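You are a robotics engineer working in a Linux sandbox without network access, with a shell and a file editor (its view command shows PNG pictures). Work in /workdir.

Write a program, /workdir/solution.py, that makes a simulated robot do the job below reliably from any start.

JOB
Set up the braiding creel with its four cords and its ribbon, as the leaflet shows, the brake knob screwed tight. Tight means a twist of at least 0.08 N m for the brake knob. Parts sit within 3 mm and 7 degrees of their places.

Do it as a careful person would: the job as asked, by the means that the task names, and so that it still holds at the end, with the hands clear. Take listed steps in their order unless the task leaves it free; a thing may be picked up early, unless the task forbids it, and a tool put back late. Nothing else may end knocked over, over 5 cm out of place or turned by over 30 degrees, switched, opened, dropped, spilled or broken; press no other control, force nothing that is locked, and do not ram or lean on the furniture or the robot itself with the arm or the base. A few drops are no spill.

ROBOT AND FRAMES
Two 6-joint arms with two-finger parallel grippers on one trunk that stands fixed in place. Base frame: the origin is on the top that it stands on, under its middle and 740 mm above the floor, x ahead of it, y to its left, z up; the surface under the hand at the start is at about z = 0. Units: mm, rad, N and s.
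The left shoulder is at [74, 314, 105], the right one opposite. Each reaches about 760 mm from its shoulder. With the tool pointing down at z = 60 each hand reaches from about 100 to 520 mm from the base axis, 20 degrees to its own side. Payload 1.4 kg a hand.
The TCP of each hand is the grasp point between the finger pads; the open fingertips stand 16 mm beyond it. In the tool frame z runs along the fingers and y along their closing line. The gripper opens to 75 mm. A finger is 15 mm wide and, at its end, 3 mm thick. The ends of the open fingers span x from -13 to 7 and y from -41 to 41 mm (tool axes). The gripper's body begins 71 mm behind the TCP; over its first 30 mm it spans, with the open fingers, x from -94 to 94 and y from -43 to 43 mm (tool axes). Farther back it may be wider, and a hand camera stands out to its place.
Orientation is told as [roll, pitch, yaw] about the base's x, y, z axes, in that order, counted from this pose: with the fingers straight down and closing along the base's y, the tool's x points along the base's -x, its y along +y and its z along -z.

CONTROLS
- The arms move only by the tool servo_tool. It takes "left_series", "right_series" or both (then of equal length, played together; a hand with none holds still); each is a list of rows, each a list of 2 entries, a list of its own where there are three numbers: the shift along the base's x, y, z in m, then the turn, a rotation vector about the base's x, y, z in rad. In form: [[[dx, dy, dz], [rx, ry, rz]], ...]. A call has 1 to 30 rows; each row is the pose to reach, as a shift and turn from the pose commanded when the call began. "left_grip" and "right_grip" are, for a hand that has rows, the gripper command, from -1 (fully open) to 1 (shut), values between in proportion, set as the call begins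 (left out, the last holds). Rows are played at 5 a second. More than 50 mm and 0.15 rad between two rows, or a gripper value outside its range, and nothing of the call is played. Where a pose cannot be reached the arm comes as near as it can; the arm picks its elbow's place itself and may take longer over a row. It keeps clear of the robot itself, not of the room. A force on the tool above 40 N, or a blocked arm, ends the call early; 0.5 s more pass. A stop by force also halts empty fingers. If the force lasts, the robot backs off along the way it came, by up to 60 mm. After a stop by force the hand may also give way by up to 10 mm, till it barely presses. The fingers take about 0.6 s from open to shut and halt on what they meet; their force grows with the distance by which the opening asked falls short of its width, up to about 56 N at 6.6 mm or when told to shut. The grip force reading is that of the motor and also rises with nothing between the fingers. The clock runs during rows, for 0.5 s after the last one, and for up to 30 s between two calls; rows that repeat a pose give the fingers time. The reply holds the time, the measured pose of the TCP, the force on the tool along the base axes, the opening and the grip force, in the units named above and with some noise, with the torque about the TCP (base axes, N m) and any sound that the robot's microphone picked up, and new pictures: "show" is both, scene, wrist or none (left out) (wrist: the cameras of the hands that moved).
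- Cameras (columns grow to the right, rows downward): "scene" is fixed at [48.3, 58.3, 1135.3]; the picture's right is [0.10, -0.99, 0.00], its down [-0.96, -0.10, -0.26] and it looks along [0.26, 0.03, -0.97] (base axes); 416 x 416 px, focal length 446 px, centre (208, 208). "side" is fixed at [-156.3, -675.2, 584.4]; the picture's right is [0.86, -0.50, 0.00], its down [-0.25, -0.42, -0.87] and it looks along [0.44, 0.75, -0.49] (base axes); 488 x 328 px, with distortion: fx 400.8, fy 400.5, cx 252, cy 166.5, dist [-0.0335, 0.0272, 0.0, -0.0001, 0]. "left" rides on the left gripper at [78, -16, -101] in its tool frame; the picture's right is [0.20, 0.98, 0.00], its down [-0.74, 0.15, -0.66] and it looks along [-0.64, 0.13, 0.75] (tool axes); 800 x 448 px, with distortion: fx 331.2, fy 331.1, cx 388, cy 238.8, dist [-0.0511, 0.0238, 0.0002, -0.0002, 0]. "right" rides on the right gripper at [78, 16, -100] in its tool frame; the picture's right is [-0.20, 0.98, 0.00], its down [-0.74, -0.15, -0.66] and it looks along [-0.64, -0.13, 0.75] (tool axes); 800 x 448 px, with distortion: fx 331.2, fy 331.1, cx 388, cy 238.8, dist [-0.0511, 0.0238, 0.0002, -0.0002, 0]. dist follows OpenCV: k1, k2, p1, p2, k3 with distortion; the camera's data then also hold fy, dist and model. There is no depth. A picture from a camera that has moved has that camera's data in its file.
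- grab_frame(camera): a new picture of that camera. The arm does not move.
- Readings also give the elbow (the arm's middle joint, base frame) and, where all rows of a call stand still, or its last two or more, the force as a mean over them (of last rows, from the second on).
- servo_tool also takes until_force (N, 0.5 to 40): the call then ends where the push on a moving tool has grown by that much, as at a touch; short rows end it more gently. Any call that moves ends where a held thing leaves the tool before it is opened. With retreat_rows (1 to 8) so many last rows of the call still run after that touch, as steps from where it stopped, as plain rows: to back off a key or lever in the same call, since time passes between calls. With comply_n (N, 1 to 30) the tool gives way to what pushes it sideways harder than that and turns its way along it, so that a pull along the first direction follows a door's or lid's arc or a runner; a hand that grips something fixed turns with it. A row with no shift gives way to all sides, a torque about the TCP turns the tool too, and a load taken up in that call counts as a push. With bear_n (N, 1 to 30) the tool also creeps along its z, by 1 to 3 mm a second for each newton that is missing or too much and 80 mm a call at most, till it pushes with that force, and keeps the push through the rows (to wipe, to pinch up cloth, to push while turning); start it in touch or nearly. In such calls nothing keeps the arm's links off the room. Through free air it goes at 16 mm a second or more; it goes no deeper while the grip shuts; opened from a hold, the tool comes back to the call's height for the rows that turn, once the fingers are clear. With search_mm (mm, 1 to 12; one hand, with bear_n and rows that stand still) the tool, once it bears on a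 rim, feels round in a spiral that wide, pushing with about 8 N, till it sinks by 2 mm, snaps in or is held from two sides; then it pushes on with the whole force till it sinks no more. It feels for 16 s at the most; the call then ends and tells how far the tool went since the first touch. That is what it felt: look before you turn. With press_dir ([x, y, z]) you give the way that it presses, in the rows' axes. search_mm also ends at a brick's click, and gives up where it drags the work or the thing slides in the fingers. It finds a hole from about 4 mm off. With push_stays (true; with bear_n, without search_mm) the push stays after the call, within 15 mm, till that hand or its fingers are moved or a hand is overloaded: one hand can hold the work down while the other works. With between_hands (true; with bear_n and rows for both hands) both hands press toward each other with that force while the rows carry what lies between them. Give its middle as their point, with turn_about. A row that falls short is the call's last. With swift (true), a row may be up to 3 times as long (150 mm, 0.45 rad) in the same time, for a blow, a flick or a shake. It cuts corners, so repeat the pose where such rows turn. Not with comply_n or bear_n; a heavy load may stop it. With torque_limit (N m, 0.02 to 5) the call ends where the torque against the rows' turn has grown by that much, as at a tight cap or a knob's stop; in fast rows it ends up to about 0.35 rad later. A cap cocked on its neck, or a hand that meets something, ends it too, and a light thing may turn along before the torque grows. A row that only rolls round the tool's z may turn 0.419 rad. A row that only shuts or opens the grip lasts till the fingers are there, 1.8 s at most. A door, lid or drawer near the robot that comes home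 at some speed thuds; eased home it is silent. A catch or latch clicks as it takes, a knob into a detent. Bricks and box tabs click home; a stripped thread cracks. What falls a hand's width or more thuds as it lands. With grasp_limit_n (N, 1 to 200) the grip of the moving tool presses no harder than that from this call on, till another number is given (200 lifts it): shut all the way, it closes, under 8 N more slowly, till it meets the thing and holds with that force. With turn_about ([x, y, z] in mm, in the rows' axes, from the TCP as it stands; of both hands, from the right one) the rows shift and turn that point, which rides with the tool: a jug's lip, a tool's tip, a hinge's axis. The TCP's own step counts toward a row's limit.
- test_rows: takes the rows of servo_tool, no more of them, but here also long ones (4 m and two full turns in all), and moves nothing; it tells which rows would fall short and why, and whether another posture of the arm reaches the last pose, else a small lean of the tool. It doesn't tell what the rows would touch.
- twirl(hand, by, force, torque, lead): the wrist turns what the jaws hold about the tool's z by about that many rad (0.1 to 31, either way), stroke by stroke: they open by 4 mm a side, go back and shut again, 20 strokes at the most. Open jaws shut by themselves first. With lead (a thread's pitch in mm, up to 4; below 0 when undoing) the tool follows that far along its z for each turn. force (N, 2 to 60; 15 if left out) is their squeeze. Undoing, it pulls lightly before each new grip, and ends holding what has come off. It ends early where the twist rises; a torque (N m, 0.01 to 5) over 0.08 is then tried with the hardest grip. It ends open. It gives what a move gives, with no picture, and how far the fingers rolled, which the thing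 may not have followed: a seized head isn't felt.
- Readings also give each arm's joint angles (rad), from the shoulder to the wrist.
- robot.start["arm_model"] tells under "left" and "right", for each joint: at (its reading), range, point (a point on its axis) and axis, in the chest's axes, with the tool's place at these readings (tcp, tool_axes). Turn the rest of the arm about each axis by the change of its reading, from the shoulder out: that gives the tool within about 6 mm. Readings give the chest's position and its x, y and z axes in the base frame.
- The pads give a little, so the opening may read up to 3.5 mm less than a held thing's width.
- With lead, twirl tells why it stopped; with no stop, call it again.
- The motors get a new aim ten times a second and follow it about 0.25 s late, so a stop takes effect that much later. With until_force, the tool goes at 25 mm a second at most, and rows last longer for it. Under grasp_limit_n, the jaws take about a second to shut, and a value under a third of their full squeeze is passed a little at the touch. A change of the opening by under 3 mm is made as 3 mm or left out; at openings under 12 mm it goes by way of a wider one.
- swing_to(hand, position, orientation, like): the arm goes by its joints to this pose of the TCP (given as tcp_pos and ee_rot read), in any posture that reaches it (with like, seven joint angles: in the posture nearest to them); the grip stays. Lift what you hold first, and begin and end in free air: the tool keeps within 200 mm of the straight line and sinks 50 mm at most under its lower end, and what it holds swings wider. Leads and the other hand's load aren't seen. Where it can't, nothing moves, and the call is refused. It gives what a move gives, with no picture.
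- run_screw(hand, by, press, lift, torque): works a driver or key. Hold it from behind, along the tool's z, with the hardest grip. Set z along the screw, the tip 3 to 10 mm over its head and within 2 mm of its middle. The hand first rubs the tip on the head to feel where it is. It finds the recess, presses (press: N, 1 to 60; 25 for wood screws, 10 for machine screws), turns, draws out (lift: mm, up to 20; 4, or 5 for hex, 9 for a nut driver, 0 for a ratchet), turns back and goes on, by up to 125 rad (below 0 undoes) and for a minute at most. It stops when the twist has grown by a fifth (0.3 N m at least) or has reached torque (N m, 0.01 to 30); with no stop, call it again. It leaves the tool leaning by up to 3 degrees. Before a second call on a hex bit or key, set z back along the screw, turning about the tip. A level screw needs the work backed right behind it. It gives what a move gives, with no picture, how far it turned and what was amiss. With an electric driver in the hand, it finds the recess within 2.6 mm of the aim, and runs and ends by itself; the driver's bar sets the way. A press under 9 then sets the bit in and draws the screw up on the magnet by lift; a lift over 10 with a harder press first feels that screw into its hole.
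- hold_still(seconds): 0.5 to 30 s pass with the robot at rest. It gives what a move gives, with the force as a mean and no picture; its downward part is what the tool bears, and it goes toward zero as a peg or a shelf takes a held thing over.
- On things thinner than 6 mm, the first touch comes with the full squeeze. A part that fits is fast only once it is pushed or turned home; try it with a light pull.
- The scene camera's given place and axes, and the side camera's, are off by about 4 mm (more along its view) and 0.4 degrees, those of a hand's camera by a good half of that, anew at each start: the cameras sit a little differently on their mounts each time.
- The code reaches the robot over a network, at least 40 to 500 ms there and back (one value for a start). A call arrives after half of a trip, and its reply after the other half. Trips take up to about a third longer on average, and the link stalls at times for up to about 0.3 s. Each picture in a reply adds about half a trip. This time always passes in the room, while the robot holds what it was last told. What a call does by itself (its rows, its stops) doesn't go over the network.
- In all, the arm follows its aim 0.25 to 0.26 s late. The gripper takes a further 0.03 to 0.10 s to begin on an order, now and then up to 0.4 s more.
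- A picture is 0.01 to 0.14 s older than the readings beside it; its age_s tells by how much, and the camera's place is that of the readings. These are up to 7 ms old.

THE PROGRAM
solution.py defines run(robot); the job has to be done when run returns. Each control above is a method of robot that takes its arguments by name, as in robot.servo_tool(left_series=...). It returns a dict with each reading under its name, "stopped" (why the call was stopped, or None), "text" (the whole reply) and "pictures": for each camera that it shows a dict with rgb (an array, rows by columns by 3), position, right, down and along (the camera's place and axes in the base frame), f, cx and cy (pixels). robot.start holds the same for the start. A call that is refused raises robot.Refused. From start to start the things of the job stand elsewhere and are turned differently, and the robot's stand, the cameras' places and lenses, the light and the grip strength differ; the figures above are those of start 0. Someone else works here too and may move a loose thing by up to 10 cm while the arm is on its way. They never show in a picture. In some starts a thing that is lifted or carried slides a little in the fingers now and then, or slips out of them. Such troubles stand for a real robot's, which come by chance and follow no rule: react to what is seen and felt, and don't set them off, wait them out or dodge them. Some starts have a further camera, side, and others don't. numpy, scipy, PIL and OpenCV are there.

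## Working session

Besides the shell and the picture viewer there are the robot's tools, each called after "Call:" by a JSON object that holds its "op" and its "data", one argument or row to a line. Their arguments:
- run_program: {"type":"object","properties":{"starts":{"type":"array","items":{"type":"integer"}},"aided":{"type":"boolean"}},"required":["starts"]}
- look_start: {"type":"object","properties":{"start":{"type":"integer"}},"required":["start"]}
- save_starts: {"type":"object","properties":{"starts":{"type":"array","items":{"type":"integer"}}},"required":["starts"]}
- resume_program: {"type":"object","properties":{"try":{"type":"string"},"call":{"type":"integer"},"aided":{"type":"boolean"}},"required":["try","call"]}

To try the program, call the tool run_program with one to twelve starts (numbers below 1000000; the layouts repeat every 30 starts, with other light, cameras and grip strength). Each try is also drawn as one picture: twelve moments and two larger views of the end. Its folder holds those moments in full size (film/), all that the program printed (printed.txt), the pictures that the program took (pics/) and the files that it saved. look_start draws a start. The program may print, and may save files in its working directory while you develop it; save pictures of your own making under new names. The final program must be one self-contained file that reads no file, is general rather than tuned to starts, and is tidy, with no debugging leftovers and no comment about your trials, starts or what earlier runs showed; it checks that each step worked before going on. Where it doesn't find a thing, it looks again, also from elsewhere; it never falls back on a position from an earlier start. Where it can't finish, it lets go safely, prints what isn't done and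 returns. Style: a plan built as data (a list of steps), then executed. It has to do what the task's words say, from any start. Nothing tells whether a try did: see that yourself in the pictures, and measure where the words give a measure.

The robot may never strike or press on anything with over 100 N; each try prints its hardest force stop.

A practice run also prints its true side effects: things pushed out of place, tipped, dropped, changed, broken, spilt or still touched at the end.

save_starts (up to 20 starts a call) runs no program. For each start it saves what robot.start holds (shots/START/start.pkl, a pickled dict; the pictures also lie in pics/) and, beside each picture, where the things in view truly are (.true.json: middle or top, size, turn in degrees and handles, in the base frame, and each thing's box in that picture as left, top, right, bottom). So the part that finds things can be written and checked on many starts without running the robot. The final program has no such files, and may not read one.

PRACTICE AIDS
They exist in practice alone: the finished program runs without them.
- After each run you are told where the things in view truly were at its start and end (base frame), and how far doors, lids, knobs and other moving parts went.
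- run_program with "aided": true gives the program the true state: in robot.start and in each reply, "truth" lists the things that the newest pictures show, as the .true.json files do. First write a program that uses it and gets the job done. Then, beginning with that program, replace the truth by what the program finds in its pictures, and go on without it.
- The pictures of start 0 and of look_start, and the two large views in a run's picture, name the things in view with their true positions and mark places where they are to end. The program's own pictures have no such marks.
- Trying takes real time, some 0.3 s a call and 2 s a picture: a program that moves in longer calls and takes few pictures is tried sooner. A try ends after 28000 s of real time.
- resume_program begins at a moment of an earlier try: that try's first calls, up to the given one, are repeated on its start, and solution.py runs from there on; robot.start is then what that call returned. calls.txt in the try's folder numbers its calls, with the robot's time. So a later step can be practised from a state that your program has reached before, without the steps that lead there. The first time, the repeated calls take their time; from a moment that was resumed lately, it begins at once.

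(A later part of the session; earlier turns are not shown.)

```bash
cd /workdir && cat src/e_search.py src/f_arm.py
```

```text
# ---------------------------------------------------------------- searching pictures for parts

TABLE = ((-230, 240), (-570, 500))
RESTING = firmness((5, 5, 0.2), (0.002, 0.002, 0.05))


def ground(xy):
    """The height of what a loose part would rest on at these places."""
    height = np.zeros(len(xy))
    for sides, top in ((BOARD, BOARD_TOP), (RACK, RACK_TOP), (PLATE, PLATE_TOP)):
        low, high = np.transpose(sides)
        height[((xy > low) & (xy < high)).all(axis=1)] = top
    return height


def flipped(kind, T):
    """The pose with the part's ends exchanged."""
    return T @ pose(2 * kind.shape.middle, turn(np.pi * X))


def apart(kind, T, other):
    """How far apart the ends of a part are at two poses."""
    ends = kind.shape.middle + np.outer((-0.5, 0.5), (X if kind is COMB else Z) * (kind.shape.high - kind.shape.low))
    a, b = apply(T, ends), apply(other, ends)
    return min(np.abs(a - b).max(), np.abs(a - b[::-1]).max() if kind.reversible or kind is COMB else np.inf)


def lying(kind, xy, azimuth):
    """The pose of a round part on its side, its thickest place over xy."""
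    way, radius = np.array([np.cos(azimuth), np.sin(azimuth)]), kind.shape.high[0]
    under, under_tip = ground(np.array([xy, xy + 57 * way]))
    thickest, slope = (25, (under + radius - under_tip - 4.9) / 57.5) if kind is SPINDLE else (kind.shape.middle[2], 0)
    return pose((*xy, under + radius), turn(azimuth * Z) @ turn((np.pi / 2 + slope) * Y)) @ pose(-thickest * Z)


def resting_poses(part):
    """The poses near the part's own in which it stands or lies flat on something."""
    kind, xy = part.kind, part.middle[:2]
    if abs(part.axis[2]) < 0.6 and kind is not COMB:
        xy = apply(part.T, 25 * Z)[:2] if kind is SPINDLE else xy
        poses = [lying(kind, xy, np.arctan2(part.axis[1], part.axis[0]))]
        if kind is SPINDLE:
            return poses
    else:
        poses = []
    heights = {ground(xy[None])[0]} | {z for z in (0, BOARD_TOP) if abs(part.p[2] - z) < 4}
    poses += [pose((*xy, z), turn(np.arctan2(part.T[1, 0], part.T[0, 0]) * Z)) for z in heights]
    return poses + [flipped(KNOB, T) for T in poses if kind is KNOB]


@cache
def templates(kind):
    """For each 10 degrees from its axis, points and tangents of the edges that show of a part, about its middle."""
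    shape, found = kind.shape, []
    for angle in np.radians(np.arange(0, 181, 10)):
        eye = shape.middle + 350 * np.array([0.001, np.sin(angle), np.cos(angle)])
        points, tangents = shape.edges(eye, 0.002)
        length = np.linalg.norm(cross(tangents, unit(eye - points)), axis=1)
        length *= ~shape.hides(points, eye, -0.2) & ((kind is not COMB) | (points[:, 2] > 34))
        picks = np.searchsorted(np.cumsum(length), (np.arange(40) + 0.5) / 40 * length.sum())
        found.append(np.vstack([points[picks] - shape.middle, tangents[picks]]))
    return np.array(found, np.float32)


def core(kind):
    """Points well inside a part, about its middle."""
    if kind is SPINDLE:
        return np.outer((-25, -10, 10, 25), Z)
    if kind is COMB:
        return np.outer((-49, -14, 14, 49), X) + 10 * Z
    return 0.6 * kind.shape.high[0] * np.array([X, Y, -X, -Y])


class Search:
    """Rates many poses of a part at once by those edges and colours that nothing known explains."""

    def __init__(self, views, known):
        self.views, self.known, self.grain, self.open = views, [], {}, {}
        for view in views:
            gx, gy = view.slopes[..., :3], view.slopes[..., 3:]
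            grain = np.dstack([(gx * gx - gy * gy).sum(axis=2), 2 * (gx * gy).sum(axis=2)])
            self.grain[view] = grain / (blurred((view.slopes ** 2).sum(axis=2), 2.5)[..., None] + 0.015 ** 2)
            uv = np.mgrid[2:view.size[0]:4, 2:view.size[1]:4].T.astype(float)
            clear = view.sees(apply(view.T, 160 * view.rays(uv.reshape(-1, 2))), []).reshape(uv.shape[:2])
            self.open[view] = cv2.resize(clear.astype(np.float32), tuple(view.size))
        for body in known:
            self.explain(body)

    def explain(self, body):
        self.known.append(body)
        for view, mask in self.open.items():
            uv = view.outline(body, self.known, 1.5)[1].round().astype(np.int32)
            for spot in uv.tolist():
                cv2.circle(mask, spot, 2, 0, -1)
            if isinstance(body, Part) and len(uv) > 2:
                cv2.fillConvexPoly(mask, cv2.convexHull(uv), 0)

    def layers(self, kind, blur):
        """For each view an image of how well the colours suit the kind and one of the edges, each with its mask."""
        tint, layers = np.array(kind.tint, np.float32), []
        spread = np.r_[0.7, 0.09 + 0.15 * tint[1:]].astype(np.float32)
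        for view, mask in self.open.items():
            like = np.exp(-0.5 * (((view.tints - tint) / spread) ** 2).sum(axis=2))
            edges = blurred(self.grain[view] * mask[..., None], blur) * (0.3 + 0.3 * blur)
            layers.append((view, np.dstack([like * mask, mask]), np.dstack([edges, mask])))
        return layers

    @staticmethod
    def rate(kind, layers, middles, frames):
        """A mark from 0 to about 1 for each place of the part's middle; a frame's rows are the part's axes."""
        total, weight = np.zeros(len(middles)), np.full(len(middles), 0.5)
        for view, likeness, edges in layers:
            centre = view.project(middles)
            seen = np.flatnonzero(view.inside(centre))
            way, R = view.p - middles[seen], frames[seen]
            R[:, 0] = unit(R[:, 0] * (way * R[:, 1]).sum(axis=1)[:, None] if kind is COMB else cross(way, R[:, 2]))
            R[:, 1] = cross(R[:, 2], R[:, 0])
            angles = np.degrees(np.arccos(np.clip((unit(way) * R[:, 2]).sum(axis=1), -1, 1)))
            centre = centre[seen, None].astype(np.float32)
            to_pixels = (view.project(middles[seen, None] + R) - centre).astype(np.float32)
            colour = sample(likeness, centre + core(kind) @ to_pixels).sum(axis=1)
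            marks = templates(kind)[(angles / 10).round().astype(int)] @ to_pixels
            got, u, v = sample(edges, centre + marks[:, :40]), marks[:, 40:, 0], marks[:, 40:, 1]
            agreement = (got[..., 0] * (v * v - u * u) - got[..., 1] * 2 * u * v) / (u * u + v * v + 1e-6)
            worth = np.minimum(view.focal[0] / np.linalg.norm(way, axis=1), 1) ** 2
            total[seen] += worth * agreement.mean(axis=1) * (colour[:, 0] + 0.05) / (colour[:, 1] + 0.15)
            weight[seen] += worth * got[..., 2].mean(axis=1)
        return total / weight

    def scan(self, kind, area):
        """The best few of a grid of resting poses, as middles and frames."""
        xy = np.mgrid[slice(*area[0], 5.0), slice(*area[1], 5.0)].reshape(2, -1).T
        layers, found, kept = self.layers(kind, 2.5), [], []
        for tilt, height in ((0, kind.shape.middle[2]), *kind.rests):
            places = np.c_[xy, ground(xy) + height]
            if kind is SPINDLE and tilt == 0:
                places = np.vstack([places, np.c_[RACK_HOLES + HOLES, [52] * 4 + [59] * 4]])
            sums = sum(sample(blurred(likeness, 1.5), view.project(places)) for view, likeness, _ in layers)
            places = places[sums[:, 0] > 0.3 * sums[:, 1] + 0.1]
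            step = 15 if kind is COMB else 360 if tilt % 180 == 0 else 15 if kind is SPINDLE else 45
            for azimuth in np.radians(np.arange(0, 180 if kind is COMB else 360, step)):
                R = (turn(azimuth * Z) @ turn(np.radians(tilt) * X)).T
                marks = self.rate(kind, layers, places, np.tile(R, (len(places), 1, 1)))
                found += [(marks[i], places[i], R) for i in np.argsort(-marks)[:200]]
        for _, place, R in sorted(found, key=lambda f: -f[0]):
            if len(kept) < 60 and all(np.linalg.norm(place - p) + 15 * np.linalg.norm(R - Q) > 14 for p, Q in kept):
                kept.append((place, R))
        return kept

    def candidates(self, kind, area):
        """The likeliest poses of such a part within the area, the best first."""
        kept, rng = self.scan(kind, area), np.random.default_rng(0)
        if not kept:
            return []
        middles, frames = map(np.array, zip(*kept))
        for blur in (2.5, 1.2):
            layers = self.layers(kind, blur)
            for size in blur * np.geomspace(1.2, 0.4, 5):
                steps = np.vstack([np.zeros(6), size * rng.normal(size=(29, 6))])
                places = middles + steps[:, None, :3]
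                turns = frames @ Rotation.from_rotvec(steps[:, 3:] / kind.shape.reach).as_matrix()[:, None]
                marks = self.rate(kind, layers, places.reshape(-1, 3), turns.reshape(-1, 3, 3)).reshape(30, -1)
                marks -= places[..., 2] < np.abs(turns[..., 2, 2]) * kind.shape.middle[2]
                best = marks.argmax(axis=0), np.arange(len(middles))
                middles, frames, marks = places[best], turns[best], marks[best]
        return [pose(middles[i], frames[i].T) @ pose(-kind.shape.middle) for i in np.argsort(-marks) if marks[i] > 0.06]

    def credit(self, part):
        """The share of the part's edges that the views bear out; none where it would be inside something."""
        borne, count = sum(view.support([part], self.known) for view in self.views)
        return borne / (count + 20) * (clearance(apply(part.T, core(part.kind) + part.shape.middle), self.known) > 1)

    def fitted(self, kind, T, firm):
        part = Part(kind, T)
        fit([(view, part) for view in self.views], {part: firm}, self.known, (3, 2, 1.2, 0.8))
        return part

    def sunk(self, part):
        """How far the part would reach into the table or into something known."""
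        points = apply(part.T, part.shape.creases[::3, :3])
        return -min(clearance(points, self.known, 0), points[:, 2].min())

    def settled(self, kind, T):
        """The part near T: resting flat, unless another pose fits clearly better."""
        free = self.fitted(kind, T, firmness(4, 0.15))
        options = [free] + [self.fitted(kind, T, RESTING) for T in resting_poses(free)]
        doubts = [0.08 + 0.15 * (free.axis[2] > 0.975) + 0.03 * max(self.sunk(free) - 3, 0)] + [0] * len(options)
        part = options[np.argmax([self.credit(p) - d - 0.05 * (p.axis[2] < 0.9) for p, d in zip(options, doubts)])]
        part.flat = part is not free
        if part.axis[2] < -0.1 and kind.reversible:
            part.T = flipped(kind, part.T)
        return part

    def leads(self, kind, count, area=TABLE, likely=()):
        """That many finds that may be such a part, and those at the likely poses, the best first."""
        leads = [self.fitted(kind, T, firmness((1, 1, 3), 0.01)) for T in likely]
        tried = [lead.T for lead in leads if self.credit(lead) > 0.55]
        for T in self.candidates(kind, area):
            if len(tried) < count and all(apart(kind, T, other) > 15 for other in tried):
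                tried.append(T)
                leads.append(self.settled(kind, T))
        return sorted(leads, key=self.credit, reverse=True)


# ---------------------------------------------------------------- arms

JOINTS = [0, 1, 3, 4, 5, 6]     # the six of the seven listed joints that move
OFFSET, FLEX, PLAY, STAND, TIP, STRAY = (slice(i, i + 6) for i in range(0, 36, 6))
STRAY_SIZE = np.repeat([0.7, 0.002], 3)
FIRST_SPREAD = np.diag(np.r_[[0.045] * 6, [0.015] * 6, [0.0015] * 6, 18, 12, 6, [0.015] * 3,
                             [2] * 3, [0.005] * 3, STRAY_SIZE] ** 2)
FRICTION = np.array([[4, 3, 12, 9, 11, 13], [0, 11, 0, 14, 8, 0]]) / 1000       # plain, and for each unit of lever
DROOP = np.array([[0, 3, -3, 0, 0, 0], [0, -5, 0, -16, -21, -25]]) / 1000
PEDESTAL = Shape().drum(48, 0, 170)


def shifted(lever):
    """Maps a twist about one point to the same twist about a point that far from it."""
    M = np.eye(6)
    M[:3, 3:] = cross(np.eye(3), lever).T
    return M


class Linkage:
    """An arm's geometry, with a Kalman filter over the ways in which its readings are off."""

    def __init__(self, start, side, stand):
        """stand is the pose of the robot's base frame."""
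        model, chest = start["arm_model"][side], stand @ pose(start["chest position"])
        self.zero, self.range = np.array(model["at"])[JOINTS], np.array(model["range"])[JOINTS]
        self.axes = unit(np.array(model["axis"])[JOINTS]) @ chest[:3, :3].T
        self.pivots = apply(chest, model["point"])[JOINTS]
        self.flange = chest @ pose(model["tcp"], Rotation.from_matrix(np.transpose(model["tool_axes"])).as_matrix())
        self.stand = stand
        self.screws = np.zeros((6, 4, 4))
        self.screws[:, :3, :3] = cross(np.eye(3), self.axes[:, None])
        self.screws[:, :3, 3] = cross(self.pivots, self.axes)
        self.errors = np.zeros(36)
        self.errors[PLAY] = -0.001
        self.spread = FIRST_SPREAD.copy()

    def chain(self, q):
        """The nominal tool pose at these joint angles, its Jacobian and the joints' places."""
        a = (q - self.zero)[:, None, None]
        frames = np.array(list(accumulate(
            np.eye(4) + np.sin(a) * self.screws + (1 - np.cos(a)) * self.screws @ self.screws, np.matmul)))
        T = frames[-1] @ self.flange
        axes = (frames[:, :3, :3] @ self.axes[..., None])[..., 0]
        pivots = (frames[:, :3, :3] @ self.pivots[..., None])[..., 0] + frames[:, :3, 3]
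        return T, np.hstack([cross(axes, T[:3, 3] - pivots), axes]).T, pivots

    def angles(self, T, q):
        """The joint angles near q for a nominal tool pose, or None."""
        scale = np.repeat([1, 200], 3)
        for _ in range(25):
            now, jacobian, _ = self.chain(q)
            miss, jacobian = gap(T, now) * scale, jacobian * scale[:, None]
            if np.abs(miss).max() < 0.01:
                return q
            step = np.linalg.solve(jacobian.T @ jacobian + 4 * np.eye(6), jacobian.T @ miss)
            q = q + step * min(1, 0.5 / np.abs(step).max())
        return None

    def heading(self, p):
        """The direction from the shoulder to a point."""
        return np.arctan2(p[1] - self.pivots[0, 1], p[0] - self.pivots[0, 0])

    def levers(self, q):
        return -self.chain(q)[1][2] / 300

    def bias(self, q, lean):
        """How far the links lie from the motors' readings, having last moved the way of lean."""
        return self.errors[OFFSET] + self.errors[FLEX] * self.levers(q) + self.errors[PLAY] * lean

    def ends(self):
        """The errors of the shoulder's place and of the tool's on the wrist."""
        shoulder = pose(self.pivots[1])
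        return nudged(shoulder, self.errors[STAND]) @ inverse(shoulder), nudged(np.eye(4), self.errors[TIP])

    def tool_at(self, q):
        """The true tool pose at these true joint angles."""
        stand, tip = self.ends()
        return nudged(stand @ self.chain(q)[0] @ tip, self.errors[STRAY])

    def solve(self, T, q=None, margin=0.04):
        """The true joint angles for a true tool pose, or None where it is out of reach."""
        stand, tip = self.ends()
        if q is None:
            swing = self.heading(T[:3, 3]) - self.heading(self.pivots[3])
            roll = (np.arctan2(-T[0, 1], T[1, 1]) - self.heading(T[:3, 3]) + np.pi) % (2 * np.pi) - np.pi
            q = np.array([self.zero[0] + swing * self.axes[0, 2], 0.4, 1.3, 1.1, np.pi / 2, -roll * self.axes[0, 2]])
        q = self.angles(inverse(stand) @ nudged(T, -self.errors[STRAY]) @ inverse(tip), q)
        return q if q is not None and self.leeway(q) > margin else None

    def posture(self, heading, shoulder, elbow, roll):
        """Joint angles with the wrist bent far down; the heading counts outward from straight ahead."""
        q = np.array([-heading, shoulder, elbow, 1.47, np.pi / 2, roll])
        return q + self.bias(q, 0) * (0, 0, 0, 1, 0, 0)

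    def leeway(self, q):
        """How far the nearest joint is from its limit."""
        read = q - self.bias(q, 0)
        return min((read - self.range[:, 0]).min(), (self.range[:, 1] - read).min())

    def own_room(self, q, width):
        """How far the hand is from the arm's own pedestal, going by the readings as the robot does."""
        points = apply(self.chain(q - self.bias(q, 0))[0], hand_points(width))
        return clearance(points, [Body(PEDESTAL, pose(self.pivots[0] * (1, 1, 0)))])

    def sensitivity(self, q, lean, point):
        """How the errors shift and turn a point that rides with the tool."""
        T, jacobian, _ = self.chain(q)
        return shifted(point - T[:3, 3]) @ np.hstack([
            jacobian, jacobian * self.levers(q), jacobian * lean, shifted(T[:3, 3] - self.pivots[1]),
            np.kron(np.eye(2), T[:3, :3]), np.eye(6)])

    def travelled(self, distance):
        """The error that the model leaves unexplained changes along the way."""
        keep = np.ones(36)
        keep[STRAY] = np.exp(-distance / 150)
        self.errors *= keep
        self.spread *= np.outer(keep, keep)
        self.spread[STRAY, STRAY] += np.diag((1 - keep[STRAY] ** 2) * STRAY_SIZE ** 2)

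    def learn(self, H, expected, twist, left):
        """Takes in that a pose of covariance expected was found off by twist, with covariance left."""
        gain = self.spread @ H.T @ np.linalg.inv(expected)
        self.errors += gain @ twist
        self.spread -= gain @ (expected - left) @ gain.T


class Arm(Linkage):
    """Moves an arm along true joint angles, leading each joint by what its friction holds back."""

    def __init__(self, robot, side, stand):
        super().__init__(robot.start, side, stand)
        self.robot, self.side = robot, side
        self.lean = np.zeros(6)
        self.trim = np.zeros((2, 6))
        self.held, self.grasp, self.stopped = None, np.eye(4), True
        self.take(robot.start)
        self.aim = self.read
        self.mount = self.find_mount(View(robot.start["pictures"][side]))

    def find_mount(self, view):
        """The camera's pose on the hand, from where the fingers show in its picture."""
        view.T, fingers = MOUNTS[self.side], Body(finger_edges(self.width), np.eye(4))
        fit([(view, fingers)], {view: firmness(2.5, 0.004)}, blurs=(8, 5, 3, 2, 1))
        return view.T

    def take(self, reply):
        self.reply, self.width = reply, reply[self.side + "_width"]
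        R = Rotation.from_euler("xyz", reply[self.side + "_ee_rot"]).as_matrix() @ TOOL_DOWN
        rough = np.array(reply[self.side + "_joint angles"])[JOINTS]
        self.read = self.angles(self.stand @ pose(reply[self.side + "_tcp_pos"], R), rough)
        return reply

    @property
    def q(self):
        return self.read + self.bias(self.read + self.bias(self.read, self.lean), self.lean)

    @property
    def tool(self):
        return self.tool_at(self.q)

    def told(self, aim):
        """The tool pose that the robot is told for these aims of its motors."""
        return inverse(self.stand) @ self.chain(aim)[0]

    def settle_aim(self):
        """Tells the robot its present pose outright, since rows count from what it was last told."""
        aim = self.read + self.lag(self.q, np.zeros(6))
        T = self.told(aim)
        rpy = Rotation.from_matrix(T[:3, :3] @ TOOL_DOWN).as_euler("xyz")
        self.take(self.robot.swing_to(hand=self.side, position=T[:3, 3].tolist(), orientation=rpy.tolist(),
                                      like=list(self.reply[self.side + "_joint angles"])))
        self.aim, self.stopped = aim, False

    def send(self, aims, width=None, **options):
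        """Plays the motors' aims as rows."""
        steps = [self.aim]
        for aim in aims:
            size = np.linalg.norm(gap(self.told(aim), self.told(steps[-1])).reshape(2, 3), axis=1)
            steps += list(np.linspace(steps[-1], aim, int(max(size / (45, 0.13))) + 2)[1:])
        poses = [self.told(aim) for aim in steps]
        if width is not None:
            options[self.side + "_grip"] = 1 - width / 37.5
        for first in range(0, len(poses) - 1, 30):
            twists = [gap(T, poses[first]) for T in poses[first + 1:first + 31]]
            options[self.side + "_series"] = [[(t[:3] / 1000).tolist(), t[3:].tolist()] for t in twists]
            reply = self.take(self.robot.servo_tool(**options))
            if reason := reply["stopped"] or ("out of reach" in reply["text"] and "it fell short"):
                self.aim, self.stopped = self.read, True
                raise Stop(f"the {self.side} arm was stopped: {reason}")
        self.aim = steps[-1]

    def lag(self, q, push):
        """How far each motor's aim has to lead it when pushed that way (-1, 0 or 1)."""
        levers = self.levers(q)
        return (DROOP[0] + DROOP[1] * levers + push * (FRICTION[0] + FRICTION[1] * np.abs(levers))
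                + (self.trim[0] * (1 - push) + self.trim[1] * (1 + push)) / 2)

    def follow(self, path, free=True, **options):
        """Goes through these joint angles; in free air it also learns the joints' lag."""
        before, aims = self.tool, []
        last, run = self.q, np.zeros(6)
        for q in path:
            step = np.where(np.abs(q - last) > 0.001, q - last, 0)
            run, last = np.where(run * step < 0, 0, run) + step, last + step
            self.lean = np.where(run, np.sign(run), self.lean)
            aims.append(q - self.bias(q, self.lean) + self.lag(q, np.sign(run)))
        self.send(aims + aims[-1:], **options)
        surprise = self.aim - self.read - self.lag(last, np.sign(run))
        for j in np.flatnonzero(free * np.abs(run) > 0.002):
            self.trim[int(run[j] > 0), j] += 0.4 * np.clip(surprise[j], -0.008, 0.008)
        self.travelled(stride(self.tool, before))

    def reachable(self, poses):
        """Joint angles for these tool poses in turn, as far as they are in reach."""
        path = [self.q]
        for T in poses:
            if (q := self.solve(T, path[-1], margin=0.02)) is None:
                break
            path.append(q)
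        return path[1:]

    def line(self, goal, step):
        """Tool poses along the straight way to the goal."""
        start = self.tool
        shares = np.linspace(0, 1, int(stride(goal, start) / step) + 2)[1:]
        return [nudged(start, share * gap(goal, start)) for share in shares]

    def trace(self, poses, least=1.0, **options):
        """Takes the tool through these poses, of which at least that share has to be in reach."""
        path = self.reachable(poses)
        if len(path) < least * len(poses):
            raise Trouble(f"the {self.side} arm cannot reach there")
        self.follow(path, **options)

    def go(self, goal, step=30, **options):
        self.trace(self.line(goal, step), **options)

    def grip(self, width, **options):
        """Opens or shuts the fingers, the arm at rest."""
        self.send([self.aim] * 5, width=width, **options)

    def picture(self):
        """A new view of the hand's camera, posed as the filter expects it."""
        self.send([self.aim], show="wrist")
        view = View(self.reply["pictures"][self.side])
        view.T = self.tool @ self.mount
        view.riders = [(hand_shape(round(self.width)), inverse(self.mount))]
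        return view
```

```bash
cd /workdir && cat src/g_bench.py src/h_plan.py
```

```text
# ---------------------------------------------------------------- what is where

BLUE_SPOTS = np.array(list(product(range(-145, 150, 20), range(-490, 370, 20), [BOARD_TOP])))
CLOSE = (6, 4, 2.5, 1.5, 1, 0.7)


class Bench:
    """The fixtures, the leaflet and the parts as last seen."""

    def __init__(self, picture, seats):
        """Finds the robot's own stand from a fixed camera's picture of the board."""
        self.fixtures, self.seats, self.parts, self.blues, self.setbacks = fixtures(), seats, [], {}, Counter()
        self.leaflet = Body(leaflet_shape(), pose((BOARD[0][1] + 15, np.mean(BOARD[1]), 0)))
        view = View(picture)
        given, options = view.T, []
        for seed in range(4):
            view.T = pose((-350, -130, 0)) @ given
            spread = np.linalg.inv(firmness((70, 70, 1), (0.001, 0.001, 0.1)))
            T = match_board(view, spread, seed) @ inverse(given)
            stand = pose(T[:3, 3] * (1, 1, 0), turn(turn_of(T[:3, :3]) * Z))
            self.scene = stand @ given
            options.append((self.overview(picture).support(self.fixtures, self.fixtures)[0], stand, self.scene))
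        _, self.stand, self.scene = max(options, key=lambda option: option[0])

    @property
    def bodies(self):
        return [*self.fixtures, self.leaflet, *self.parts]

    def loose(self, kind=None):
        return [part for part in self.parts if not part.seat and kind in (None, part.kind)]

    def empty(self, seats):
        return [seat for seat in seats if all(part.seat is not seat for part in self.parts)]

    def missing(self, kind):
        return kind.count - sum(part.kind is kind for part in self.parts)

    def balance(self, view, camera):
        """Counts the view's tints from the board's blue."""
        spots = BLUE_SPOTS[view.sees(BLUE_SPOTS, self.bodies)]
        if view.placed and len(spots) > 150:
            self.blues[camera] = np.median(sample(view.tints, view.project(spots)), axis=0)
        view.tints -= self.blues.get(camera, 0)

    def overview(self, picture):
        """The fixed camera's view, fitted to the board and the base."""
        view = View(picture)
        view.T, view.placed = self.scene, True
        fit([(view, b) for b in self.fixtures], {view: firmness((6, 6, 5), 0.007)}, self.bodies, (4, 3, 2, 1, 0.7))
        self.scene = view.T
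        self.balance(view, "scene")
        return view

    def look(self, arm):
        """Takes a picture with the hand's camera and learns from it where the hand truly is."""
        view = arm.picture()
        start, H = view.T, arm.sensitivity(arm.q, arm.lean, view.p)
        marks, options = self.fixtures + [p for p in self.parts if p.seat and p.kind is SPINDLE], []
        if arm.held:
            arm.held.T = arm.tool @ arm.grasp
        for seed, more in enumerate((0, 0, 0.002, 0.02, 0.02, 0.2, 0.2)):
            view.T, spread = start, arm.spread + more * FIRST_SPREAD
            expected = H @ spread @ H.T + np.linalg.inv(firmness(0.25, 0.0008))
            doubt = view.focal[0] * np.sqrt(np.diag(expected) @ np.repeat([200.0 ** -2, 1], 3) / 3)
            guesses = [(view, match_board(view, expected, seed))] if doubt > 8 else []
            blurs = np.geomspace(np.clip(1.5 * doubt, 2, 6) + 2 * (seed > 0), 0.7, 6)
            left = fit([(view, b) for b in marks], {view: np.linalg.inv(expected)}, self.bodies, blurs, guesses)[view]
            borne, count = view.support(marks, self.bodies)
            options.append((borne - 0.5 * count - 60 * (doubt > 8) - 30 * (more > 0), view.T, spread, expected, left))
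            if borne > 0.72 * count or count < 120:
                break
        merit, view.T, spread, expected, left = max(options, key=lambda option: option[0])
        if merit > 0:
            arm.spread, view.placed = spread, True
            arm.learn(H, expected, gap(view.T, start), left)
        else:
            view.T = start
        self.balance(view, arm.side)
        if arm.held:
            arm.held.T = view.T @ inverse(arm.mount) @ arm.grasp
        return view

    def locate(self, part, view, firm, blurs=CLOSE, guesses=()):
        """Fits a part to the view; returns the share of its edges that are borne out."""
        fit([(view, part)], {part: firm}, self.bodies, blurs, guesses)
        return view.share(part, self.bodies)

    def relocate(self, part, view, expected, ways):
        """Fits a part in several ways, each a handicap, a firmness and blurs; keeps the best and returns its share."""
        guess, options = part.T, []
        for handicap, firm, blurs in ways:
            part.T = expected
            options.append((self.locate(part, view, firm, blurs, [(part, guess)]) - handicap, part.T))
        share, part.T = max(options, key=lambda option: option[0])
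        return share

    def find_leaflet(self, views):
        options = []
        for y in np.arange(-200, 60, 25):
            leaflet = Body(self.leaflet.shape, pose((BOARD[0][1] + 28, y, 0)))
            fit([(view, leaflet) for view in views], {leaflet: firmness((15, 15, 0.5), (0.002, 0.002, 0.04))},
                self.fixtures, (12, 8, 5, 3, 1.5))
            options.append((sum(view.support([leaflet], self.fixtures)[0] for view in views), leaflet))
        self.leaflet = max(options, key=lambda option: option[0])[1]

    def follow_base(self, views):
        """Finds the base anew in case it was pushed; its seats and the fitted parts go with it."""
        (board, base), firm = self.fixtures, firmness((15, 15, 0.05), (0.0005, 0.0005, 0.08))
        for shift in sorted(product(range(-90, 91, 30), range(-90, 91, 30), [0]), key=np.linalg.norm):
            twin = Body(base.shape, pose(shift) @ base.T)
            fit([(view, twin) for view in views], {twin: firm}, [board], (14, 10, 6, 4, 2.5, 1.5, 1, 0.7))
            borne, count = sum(view.support([twin], [board]) for view in views)
            if borne > 0.55 * count:
                twist = gap(twin.T, base.T) * (1, 1, 0, 0, 0, 1)
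                move = nudged(base.T, twist) @ inverse(base.T)
                for thing in [base, *self.seats, *self.parts] if stride(twin.T, base.T) > 1.2 else []:
                    thing.T = move @ thing.T
                return

    def room(self, points, but=None):
        """How far the points are from what is fast and from what could be knocked over."""
        fast = self.fixtures + [p for p in self.parts if p.seat and p is not but]
        loose = [p for p in self.loose() if p is not but] + [self.leaflet]
        return min(clearance(points, fast), points[:, 2].min()), clearance(points, loose)


# ---------------------------------------------------------------- choosing grasps and ways

HOVER = 35.0        # the hand looks at a part from this far above its grasp
CRUISE = 150.0      # an empty hand travels at least this high
TILTS = np.radians([0, 8, 16, 24, 32, 42, 52, 60, 68, 78, 88, 98, 110, 122, 134, 143])
STRETCHED = 0.5     # at this angle the elbow is all but straight
INWARD = 1.4        # swung in by more than this, an arm may meet the trunk
LEANT_BACK = -0.85  # and so may one whose shoulder leans back farther than this
SPARES = (16, 7)    # the fingers open that much wider than a part, or where room is short, that much
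SPOTS = [(x, y) for y in (-160, -205, -115, 175, 235, 115) for x in (-65, -5, -125, 55)]


class Seat:
    """Where a part belongs: its foot first meets the mating piece at the height entry and ends at home."""

    def __init__(self, kind, at, entry, home):
        self.kind, self.entry, self.home, self.T = kind, entry, home, pose((*at, home))

    def holds(self, part):
        """Whether the part sits here; the knob counts anywhere along its thread."""
        off, play = part.p - self.T[:3, 3], self.entry - self.home if self.kind is KNOB else 3
        return part.kind is self.kind and np.hypot(*off[:2]) < 4 and -3 < off[2] < play and part.axis[2] > 0.993


@dataclass
class Carry:
    """One arm takes a part and sets it at a pose; grasp is the part's pose in the tool frame."""
    arm: Arm
    part: Part
    grasp: np.ndarray
    width: float
    source: np.ndarray
    goal: np.ndarray
    cost: float
    traits: list        # what a setback is counted against
    seat: Seat = None

    @property
    def opening(self):
        return self.width + SPARES[0]


def spins(kind, T):
    """The poses that look the same as T; in the first the part's y lies level."""
    if kind is COMB:
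        return [T, T @ pose(R=turn(np.pi * Z))]
    if abs(T[2, 2]) > 0.999:
        return [T @ pose(R=turn(a * Z)) for a in np.radians(np.arange(0, 360, 15))]
    angles = np.arange(0, 360, 15) if abs(T[2, 2]) > 0.8 else (0, 180, 20, -20, 160, 200)
    both = [T, flipped(kind, T)] if kind.reversible and abs(T[2, 2]) < 0.5 else [T]
    return [T @ pose(R=turn((np.arctan2(T[2, 1], T[2, 0]) + a) * Z)) for T in both for a in np.radians(angles)]


def way_up(tool):
    """The direction nearest to up in which the open fingers pass a part between them."""
    return unit(Z - tool[2, 1] * tool[:3, 1])


def way_level(tool):
    """The level direction between the fingers."""
    return cross(way_up(tool), tool[:3, 1])


def approach(bench, part, tool, width, rise):
    """The opening with which the hand comes down to this pose, the points that it passes and their room."""
    for spare in SPARES:
        points = apply(tool, hand_points(width + spare))
        points = np.vstack([points + h * way_up(tool) for h in (0, 0.4 * rise, rise)])
        fast, loose = bench.room(points, part)
        if not -4 < min(fast - 0.5, loose - 2) < 0:
            break
    return width + spare, points, fast, loose


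class Planner:
    """Weighs the ways of carrying one part while all else stays where it is."""

    def __init__(self, bench, arms, part):
        self.bench, self.arms, self.part, self.known = bench, arms, part, {}

    def awkwardness(self, arm, tool, width, rise):
        """What speaks against this tool pose, reached from rise above it: infinite where it can't be."""
        if tool[2, 2] > -0.15 or abs(tool[2, 1]) > 0.55:
            return np.inf
        opening, points, fast, loose = approach(self.bench, self.part, tool, width, rise)
        if fast < 0.5 or loose < 2 or (q := arm.solve(tool)) is None or q[0] > INWARD:
            return np.inf
        if (own := arm.own_room(q, opening)) < 8 or (top := arm.solve(pose(rise * way_up(tool)) @ tool, q)) is None:
            return np.inf
        leeway = min(arm.leeway(q), arm.leeway(top), min(q[2], top[2]) - STRETCHED, INWARD - q[0])
        tips = self.bench.room(points[np.abs(points - tool[:3, 3]).max(axis=1) > 40], self.part)[0]
        camera, pinched = tool @ arm.mount, apply(tool, PINCH + np.outer(np.linspace(-0.5, 0.5, 4), width * Y))
        hidden = sum(other.hides(pinched, camera[:3, 3], 1) for other in self.bench.parts if other is not self.part)
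        short = np.maximum([(4 - fast) / 4, (14 - min(loose, tips)) / 5, (25 - own) / 15, (0.2 - leeway) / 0.1,
                            (camera[2, 2] + 0.35) / 0.17, 0.6 * np.count_nonzero(hidden)], 0)
        bends = np.array([np.arccos(-tool[2, 2]), q[4] - np.pi / 2, 0.45 * q[5], 2 * tool[2, 1]])
        return short @ short + bends @ bends + 3 * (opening < width + SPARES[0])

    def best_spin(self, arm, grasp, width, T, rise):
        """The least awkward of the poses that look the same as T, and its cost."""
        key = (arm, T.tobytes(), grasp.tobytes(), rise)
            heading, best = arm.heading(T[:3, 3]), (np.inf, None)

            def roll(spun):
                closing = spun[:3, :3] @ grasp[1, :3]
                return np.arccos(np.clip(closing[:2] @ (-np.sin(heading), np.cos(heading)), -1, 1))

            if np.linalg.norm(T[:3, 3] - arm.pivots[1]) < 660:
                for spun in sorted(spins(self.part.kind, T), key=roll):
                    if roll(spun) > 2.3 or 0.2 * roll(spun) ** 2 > best[0]:
                        break
                    best = min(best, (self.awkwardness(arm, spun @ inverse(grasp), width, rise), spun),
                               key=lambda option: option[0])
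            self.known[key] = best

    def grasp(self, pinch, tilt, T):
        """The part's pose in a hand that leans by tilt from its axis, the tips clear of what it rests on at T.

        None where the fingers would meet the part elsewhere.
        """
        key = (pinch, tilt, *T[2, 2:].round(2))
            x, z, width = pinch
            grasp = pose(PINCH) @ inverse(pose((x, 0, z), leaning(0, tilt)))
            tool = min((spun @ inverse(grasp) for spun in spins(self.part.kind, T)), key=lambda tool: tool[2, 2])
            for spare, back in product(SPARES, np.arange(0, 4.6, 0.5)):
                tips = apply(tool, hand_points(width + spare)[:12] - back * Z)
                if self.bench.room(tips, self.part)[0] > 1.7:
                    break
            grasp = pose(back * Z) @ grasp
            free = hand_shape(width).distance(apply(grasp, self.part.shape.creases[:, :3])).min() > -0.6
            self.known[key] = grasp if free else None

    def carry(self, source, goal, seat=None, limit=np.inf):
        """The best way to take the part from source to goal in one grasp, or None."""
        best, kind, order = None, self.part.kind, 1 if source is self.part.T and not seat else -1
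        ends = [(source, HOVER), (goal, max(seat.entry - seat.home + 14, HOVER) if seat else HOVER)]
        slants = np.arccos(np.clip([source[2, 2], goal[2, 2]], -1, 1))
        tilts = TILTS[TILTS < (np.pi if not seat else 0.3 if kind is KNOB else 0.6)]
        tip = 0.3 * (kind is KNOB and slants[0] > slants[1] + 1)     # being turned over, it is let go still tipped
        if seat and self.crowded(goal, 4):
            return None
        for tilt, (rank, pinch), sign, arm in product(sorted(tilts, key=lambda tilt: abs(tilt - slants.mean())),
                                                      enumerate(kind.pinches), (1, -1), self.arms):
            traits = [(arm, kind, pinch, sign * tilt), (arm, kind, *goal[:2, 3] // 50)]
            poses, leans = [None, None], np.array([tilt, tilt - tip])
            costs = np.r_[(leans - slants) ** 2, 0.5 * (sign < 0) + 0.5 * rank]
            if costs.max() > 1.7 or (sign < 0 and (seat or tilt == 0)):
                continue
            costs[2] += 0.7 * sum(max(self.bench.setbacks[trait] - 1, 0) for trait in traits)
            costs[2] += 1.5 * bool(seat and kind is KNOB and tilt > 0.2)
            grasps = [self.grasp(pinch, sign * lean, source) for lean in leans if costs.sum() < limit]
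            if not grasps or any(grasp is None for grasp in grasps):
                continue
            for end in (0, 1)[::order]:
                if costs.sum() < limit:
                    costs[end], poses[end] = self.best_spin(arm, grasps[end], pinch[2], *ends[end])
            if costs.sum() < limit:
                way = np.linspace(*[arm.solve(T @ inverse(grasp)) for T, grasp in zip(poses, grasps)], 10)
                costs[2] += 4 * any(arm.own_room(q, pinch[2]) < 5 for q in way)
            if costs.sum() < limit:
                limit, release = costs.sum(), raised(poses[1] @ inverse(grasps[1]) @ grasps[0], 7 * tip)
                best = Carry(arm, self.part, grasps[0], pinch[2], poses[0], release, limit, traits, seat)
        return best

    def crowded(self, T, need):
        """Whether the part, at T, would be nearer than that to something loose."""
        return self.bench.room(apply(T, self.part.shape.creases[::4, :3]), self.part)[1] < need

    def rests(self, upright=True):
        """Poses in which the part could be put down flat on the board, the upright ones first."""
        kind, poses = self.part.kind, [pose((*spot, BOARD_TOP)) for spot in SPOTS]
        if not upright:
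            poses += [lying(kind, spot, a) for spot in np.array(SPOTS) for a in np.radians(np.arange(0, 360, 30))]
        around = np.vstack([kind.shape.creases[::6, :3] + 4 * way for way in (X, Y, Z, -X, -Y, -Z)])
        return [T for T in poses if (ground(apply(T, around)[:, :2]) == BOARD_TOP).all() and not self.crowded(T, 28)]

    def relay(self, goals, seat, limit):
        """The first of the best two carries that take the part to one of the goals, or None."""
        best = None
        for tried, T in enumerate(self.rests(upright=bool(seat))):
            if best and limit < 3 + 0.08 * tried:
                break
            first = self.carry(self.part.T, T, None, limit - 1.5)
            for goal in goals if first else []:
                spent = first.cost + 1.5 + np.linalg.norm([self.part.p, goal[:3, 3]] - T[:3, 3], axis=1).sum() / 400
                if second := self.carry(T, goal, seat, limit - spent):
                    limit = spent + second.cost
                    best = replace(first, cost=limit)
        return best

    def aside(self, wanted):
        """The best carry that puts the part down well away from the wanted places, or None."""
        best = None
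        for T in self.rests(upright=self.part.axis[2] > 0.9):
            if np.linalg.norm(T[:3, 3] - wanted, axis=1).min() > 150:
                best = self.carry(self.part.T, T, None, best.cost - 0.3 if best else 12) or best
        return best


def plan_next(bench, arms, seats):
    """The next carry toward filling one of these seats, which take parts of one kind and are listed by preference."""
    planners = [Planner(bench, arms, part) for part in bench.loose(seats[0].kind)]
    best, limit = None, 14
    standing = [planner for planner in planners if planner.part.axis[2] > 0.993 or planner.part.kind is COMB]
    for (rank, seat), planner in product(enumerate(seats), standing):
        if carry := planner.carry(planner.part.T, seat.T, seat, limit - 2 * rank):
            best, limit = carry, carry.cost + 2 * rank
    for planner in planners if limit > 4 else []:
        if carry := planner.relay([seats[0].T], seats[0], min(limit - 1, 25) if best else 25):
            best, limit = carry, carry.cost + 1
    for planner in planners:
        if limit > 10 and planner.part.axis[2] < 0.9:       # it may be better turned before it is stood up
            if carry := planner.relay(planner.rests(), None, limit - 4 if best else 35):
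                best, limit = carry, carry.cost + 4
    if best:
        return best
    wanted = np.array([seats[0].T[:3, 3]] + [planner.part.middle for planner in planners])
    for part in sorted(bench.loose(), key=lambda part: part.distance(wanted).min()):
        if part.kind not in (COMB, seats[0].kind) and part.distance(wanted).min() < 110:
            if carry := Planner(bench, arms, part).aside(wanted):
                return carry
    raise Trouble(f"no way to bring a {seats[0].kind.name} to its place")


def plan_way(bench, arm, goal, width):
    """Joint angles from here to the goal's, the shoulder lifting and the elbow unfolding as far as need be."""
    points = hand_points(width)
    if arm.held:
        points = np.vstack([points, apply(arm.grasp, arm.held.shape.creases[::6, :3])])

    def room(q):
        fast, loose = bench.room(apply(arm.tool_at(q), points), arm.held)
        return min(fast + 4, loose, arm.own_room(q, width) + 8)

    def lifted(q, height):
        lift = max(height - arm.tool_at(q)[2, 3], 0) / abs(300 * arm.levers(q)[1])
        return q - np.eye(6)[1] * min(lift, max(q[1] - LEANT_BACK, 0))

    ends, best = [arm.q, goal], (-np.inf, None)
    spare = [min(room(q), 22) for q in ends]
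    lowest = min(arm.tool_at(q)[2, 3] for q in ends) if arm.held else CRUISE
    folded = max(q[2] for q in ends)
    for fold, extra in product(np.arange(folded, min(folded - 0.1, 1.7), -0.3), range(0, 200, 25)):
        tops = [lifted(np.r_[q[:2], min(q[2], fold), q[3:]], lowest + extra) for q in ends]
        path, least = [], np.inf
        for a, b, need in ((ends[0], tops[0], spare[0] - 1), (*tops, 20), (tops[1], goal, spare[1] - 1)):
            count = int(np.ceil(max(stride(arm.tool_at(a), arm.tool_at(b)) / 25, np.abs(a - b).max() / 0.1)))
            leg = list(np.linspace(a, b, count + 1)[1:])
            least = min([least] + [room(q) - need for q in leg])
            path += leg
        if least >= 0:
            return path
        best = max(best, (least - 0.01 * extra - 2 * (folded - fold), path), key=lambda option: option[0])
    if best[0] < -12:
        raise Trouble(f"the {arm.side} arm has no clear way")
    return best[1]


def plan_vantages(bench, arms, view, target, count):
    """Postures, clear above all parts, from which a hand's camera sees the target well and from different sides."""
    spots, options = target + np.array(list(product((-35, 0, 35), (-35, 0, 35), (0, 30)))), []
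    reaches = ((-0.8, 2.1), (-0.4, 1.87), (-0.05, 1.65), (0.25, 1.4), (0.5, 1.07), (0.7, 0.75))
    for arm, turned_by, reach, roll in product(arms, np.linspace(-0.6, 0.6, 7), reaches, np.linspace(-1.2, 1.2, 7)):
        q = arm.posture(np.clip(-arm.axes[0, 2] * arm.heading(target) + turned_by, -1.2, 1.5), *reach, roll)
        view.T = arm.tool_at(q) @ arm.mount
        view.riders = [(hand_shape(round(arm.width)), inverse(arm.mount))]
        points = apply(arm.tool_at(q), hand_points(round(arm.width)))
        if np.linalg.norm(view.p - target) < 480 and points[:, 2].min() > 115 and min(bench.room(points)) > 25:
            seen = view.sees(spots, bench.bodies) & view.inside(view.project(spots), 25)
            options.append((seen.mean() ** 2 / np.linalg.norm(view.p - target), unit(view.p - target), arm, q))
    chosen = []
    while options and len(chosen) < count:
        chosen.append(max(options, key=lambda o: o[0] * min([0.45] + [np.linalg.norm(o[1] - c[1]) for c in chosen])))
    return [option[2:] for option in chosen]
```

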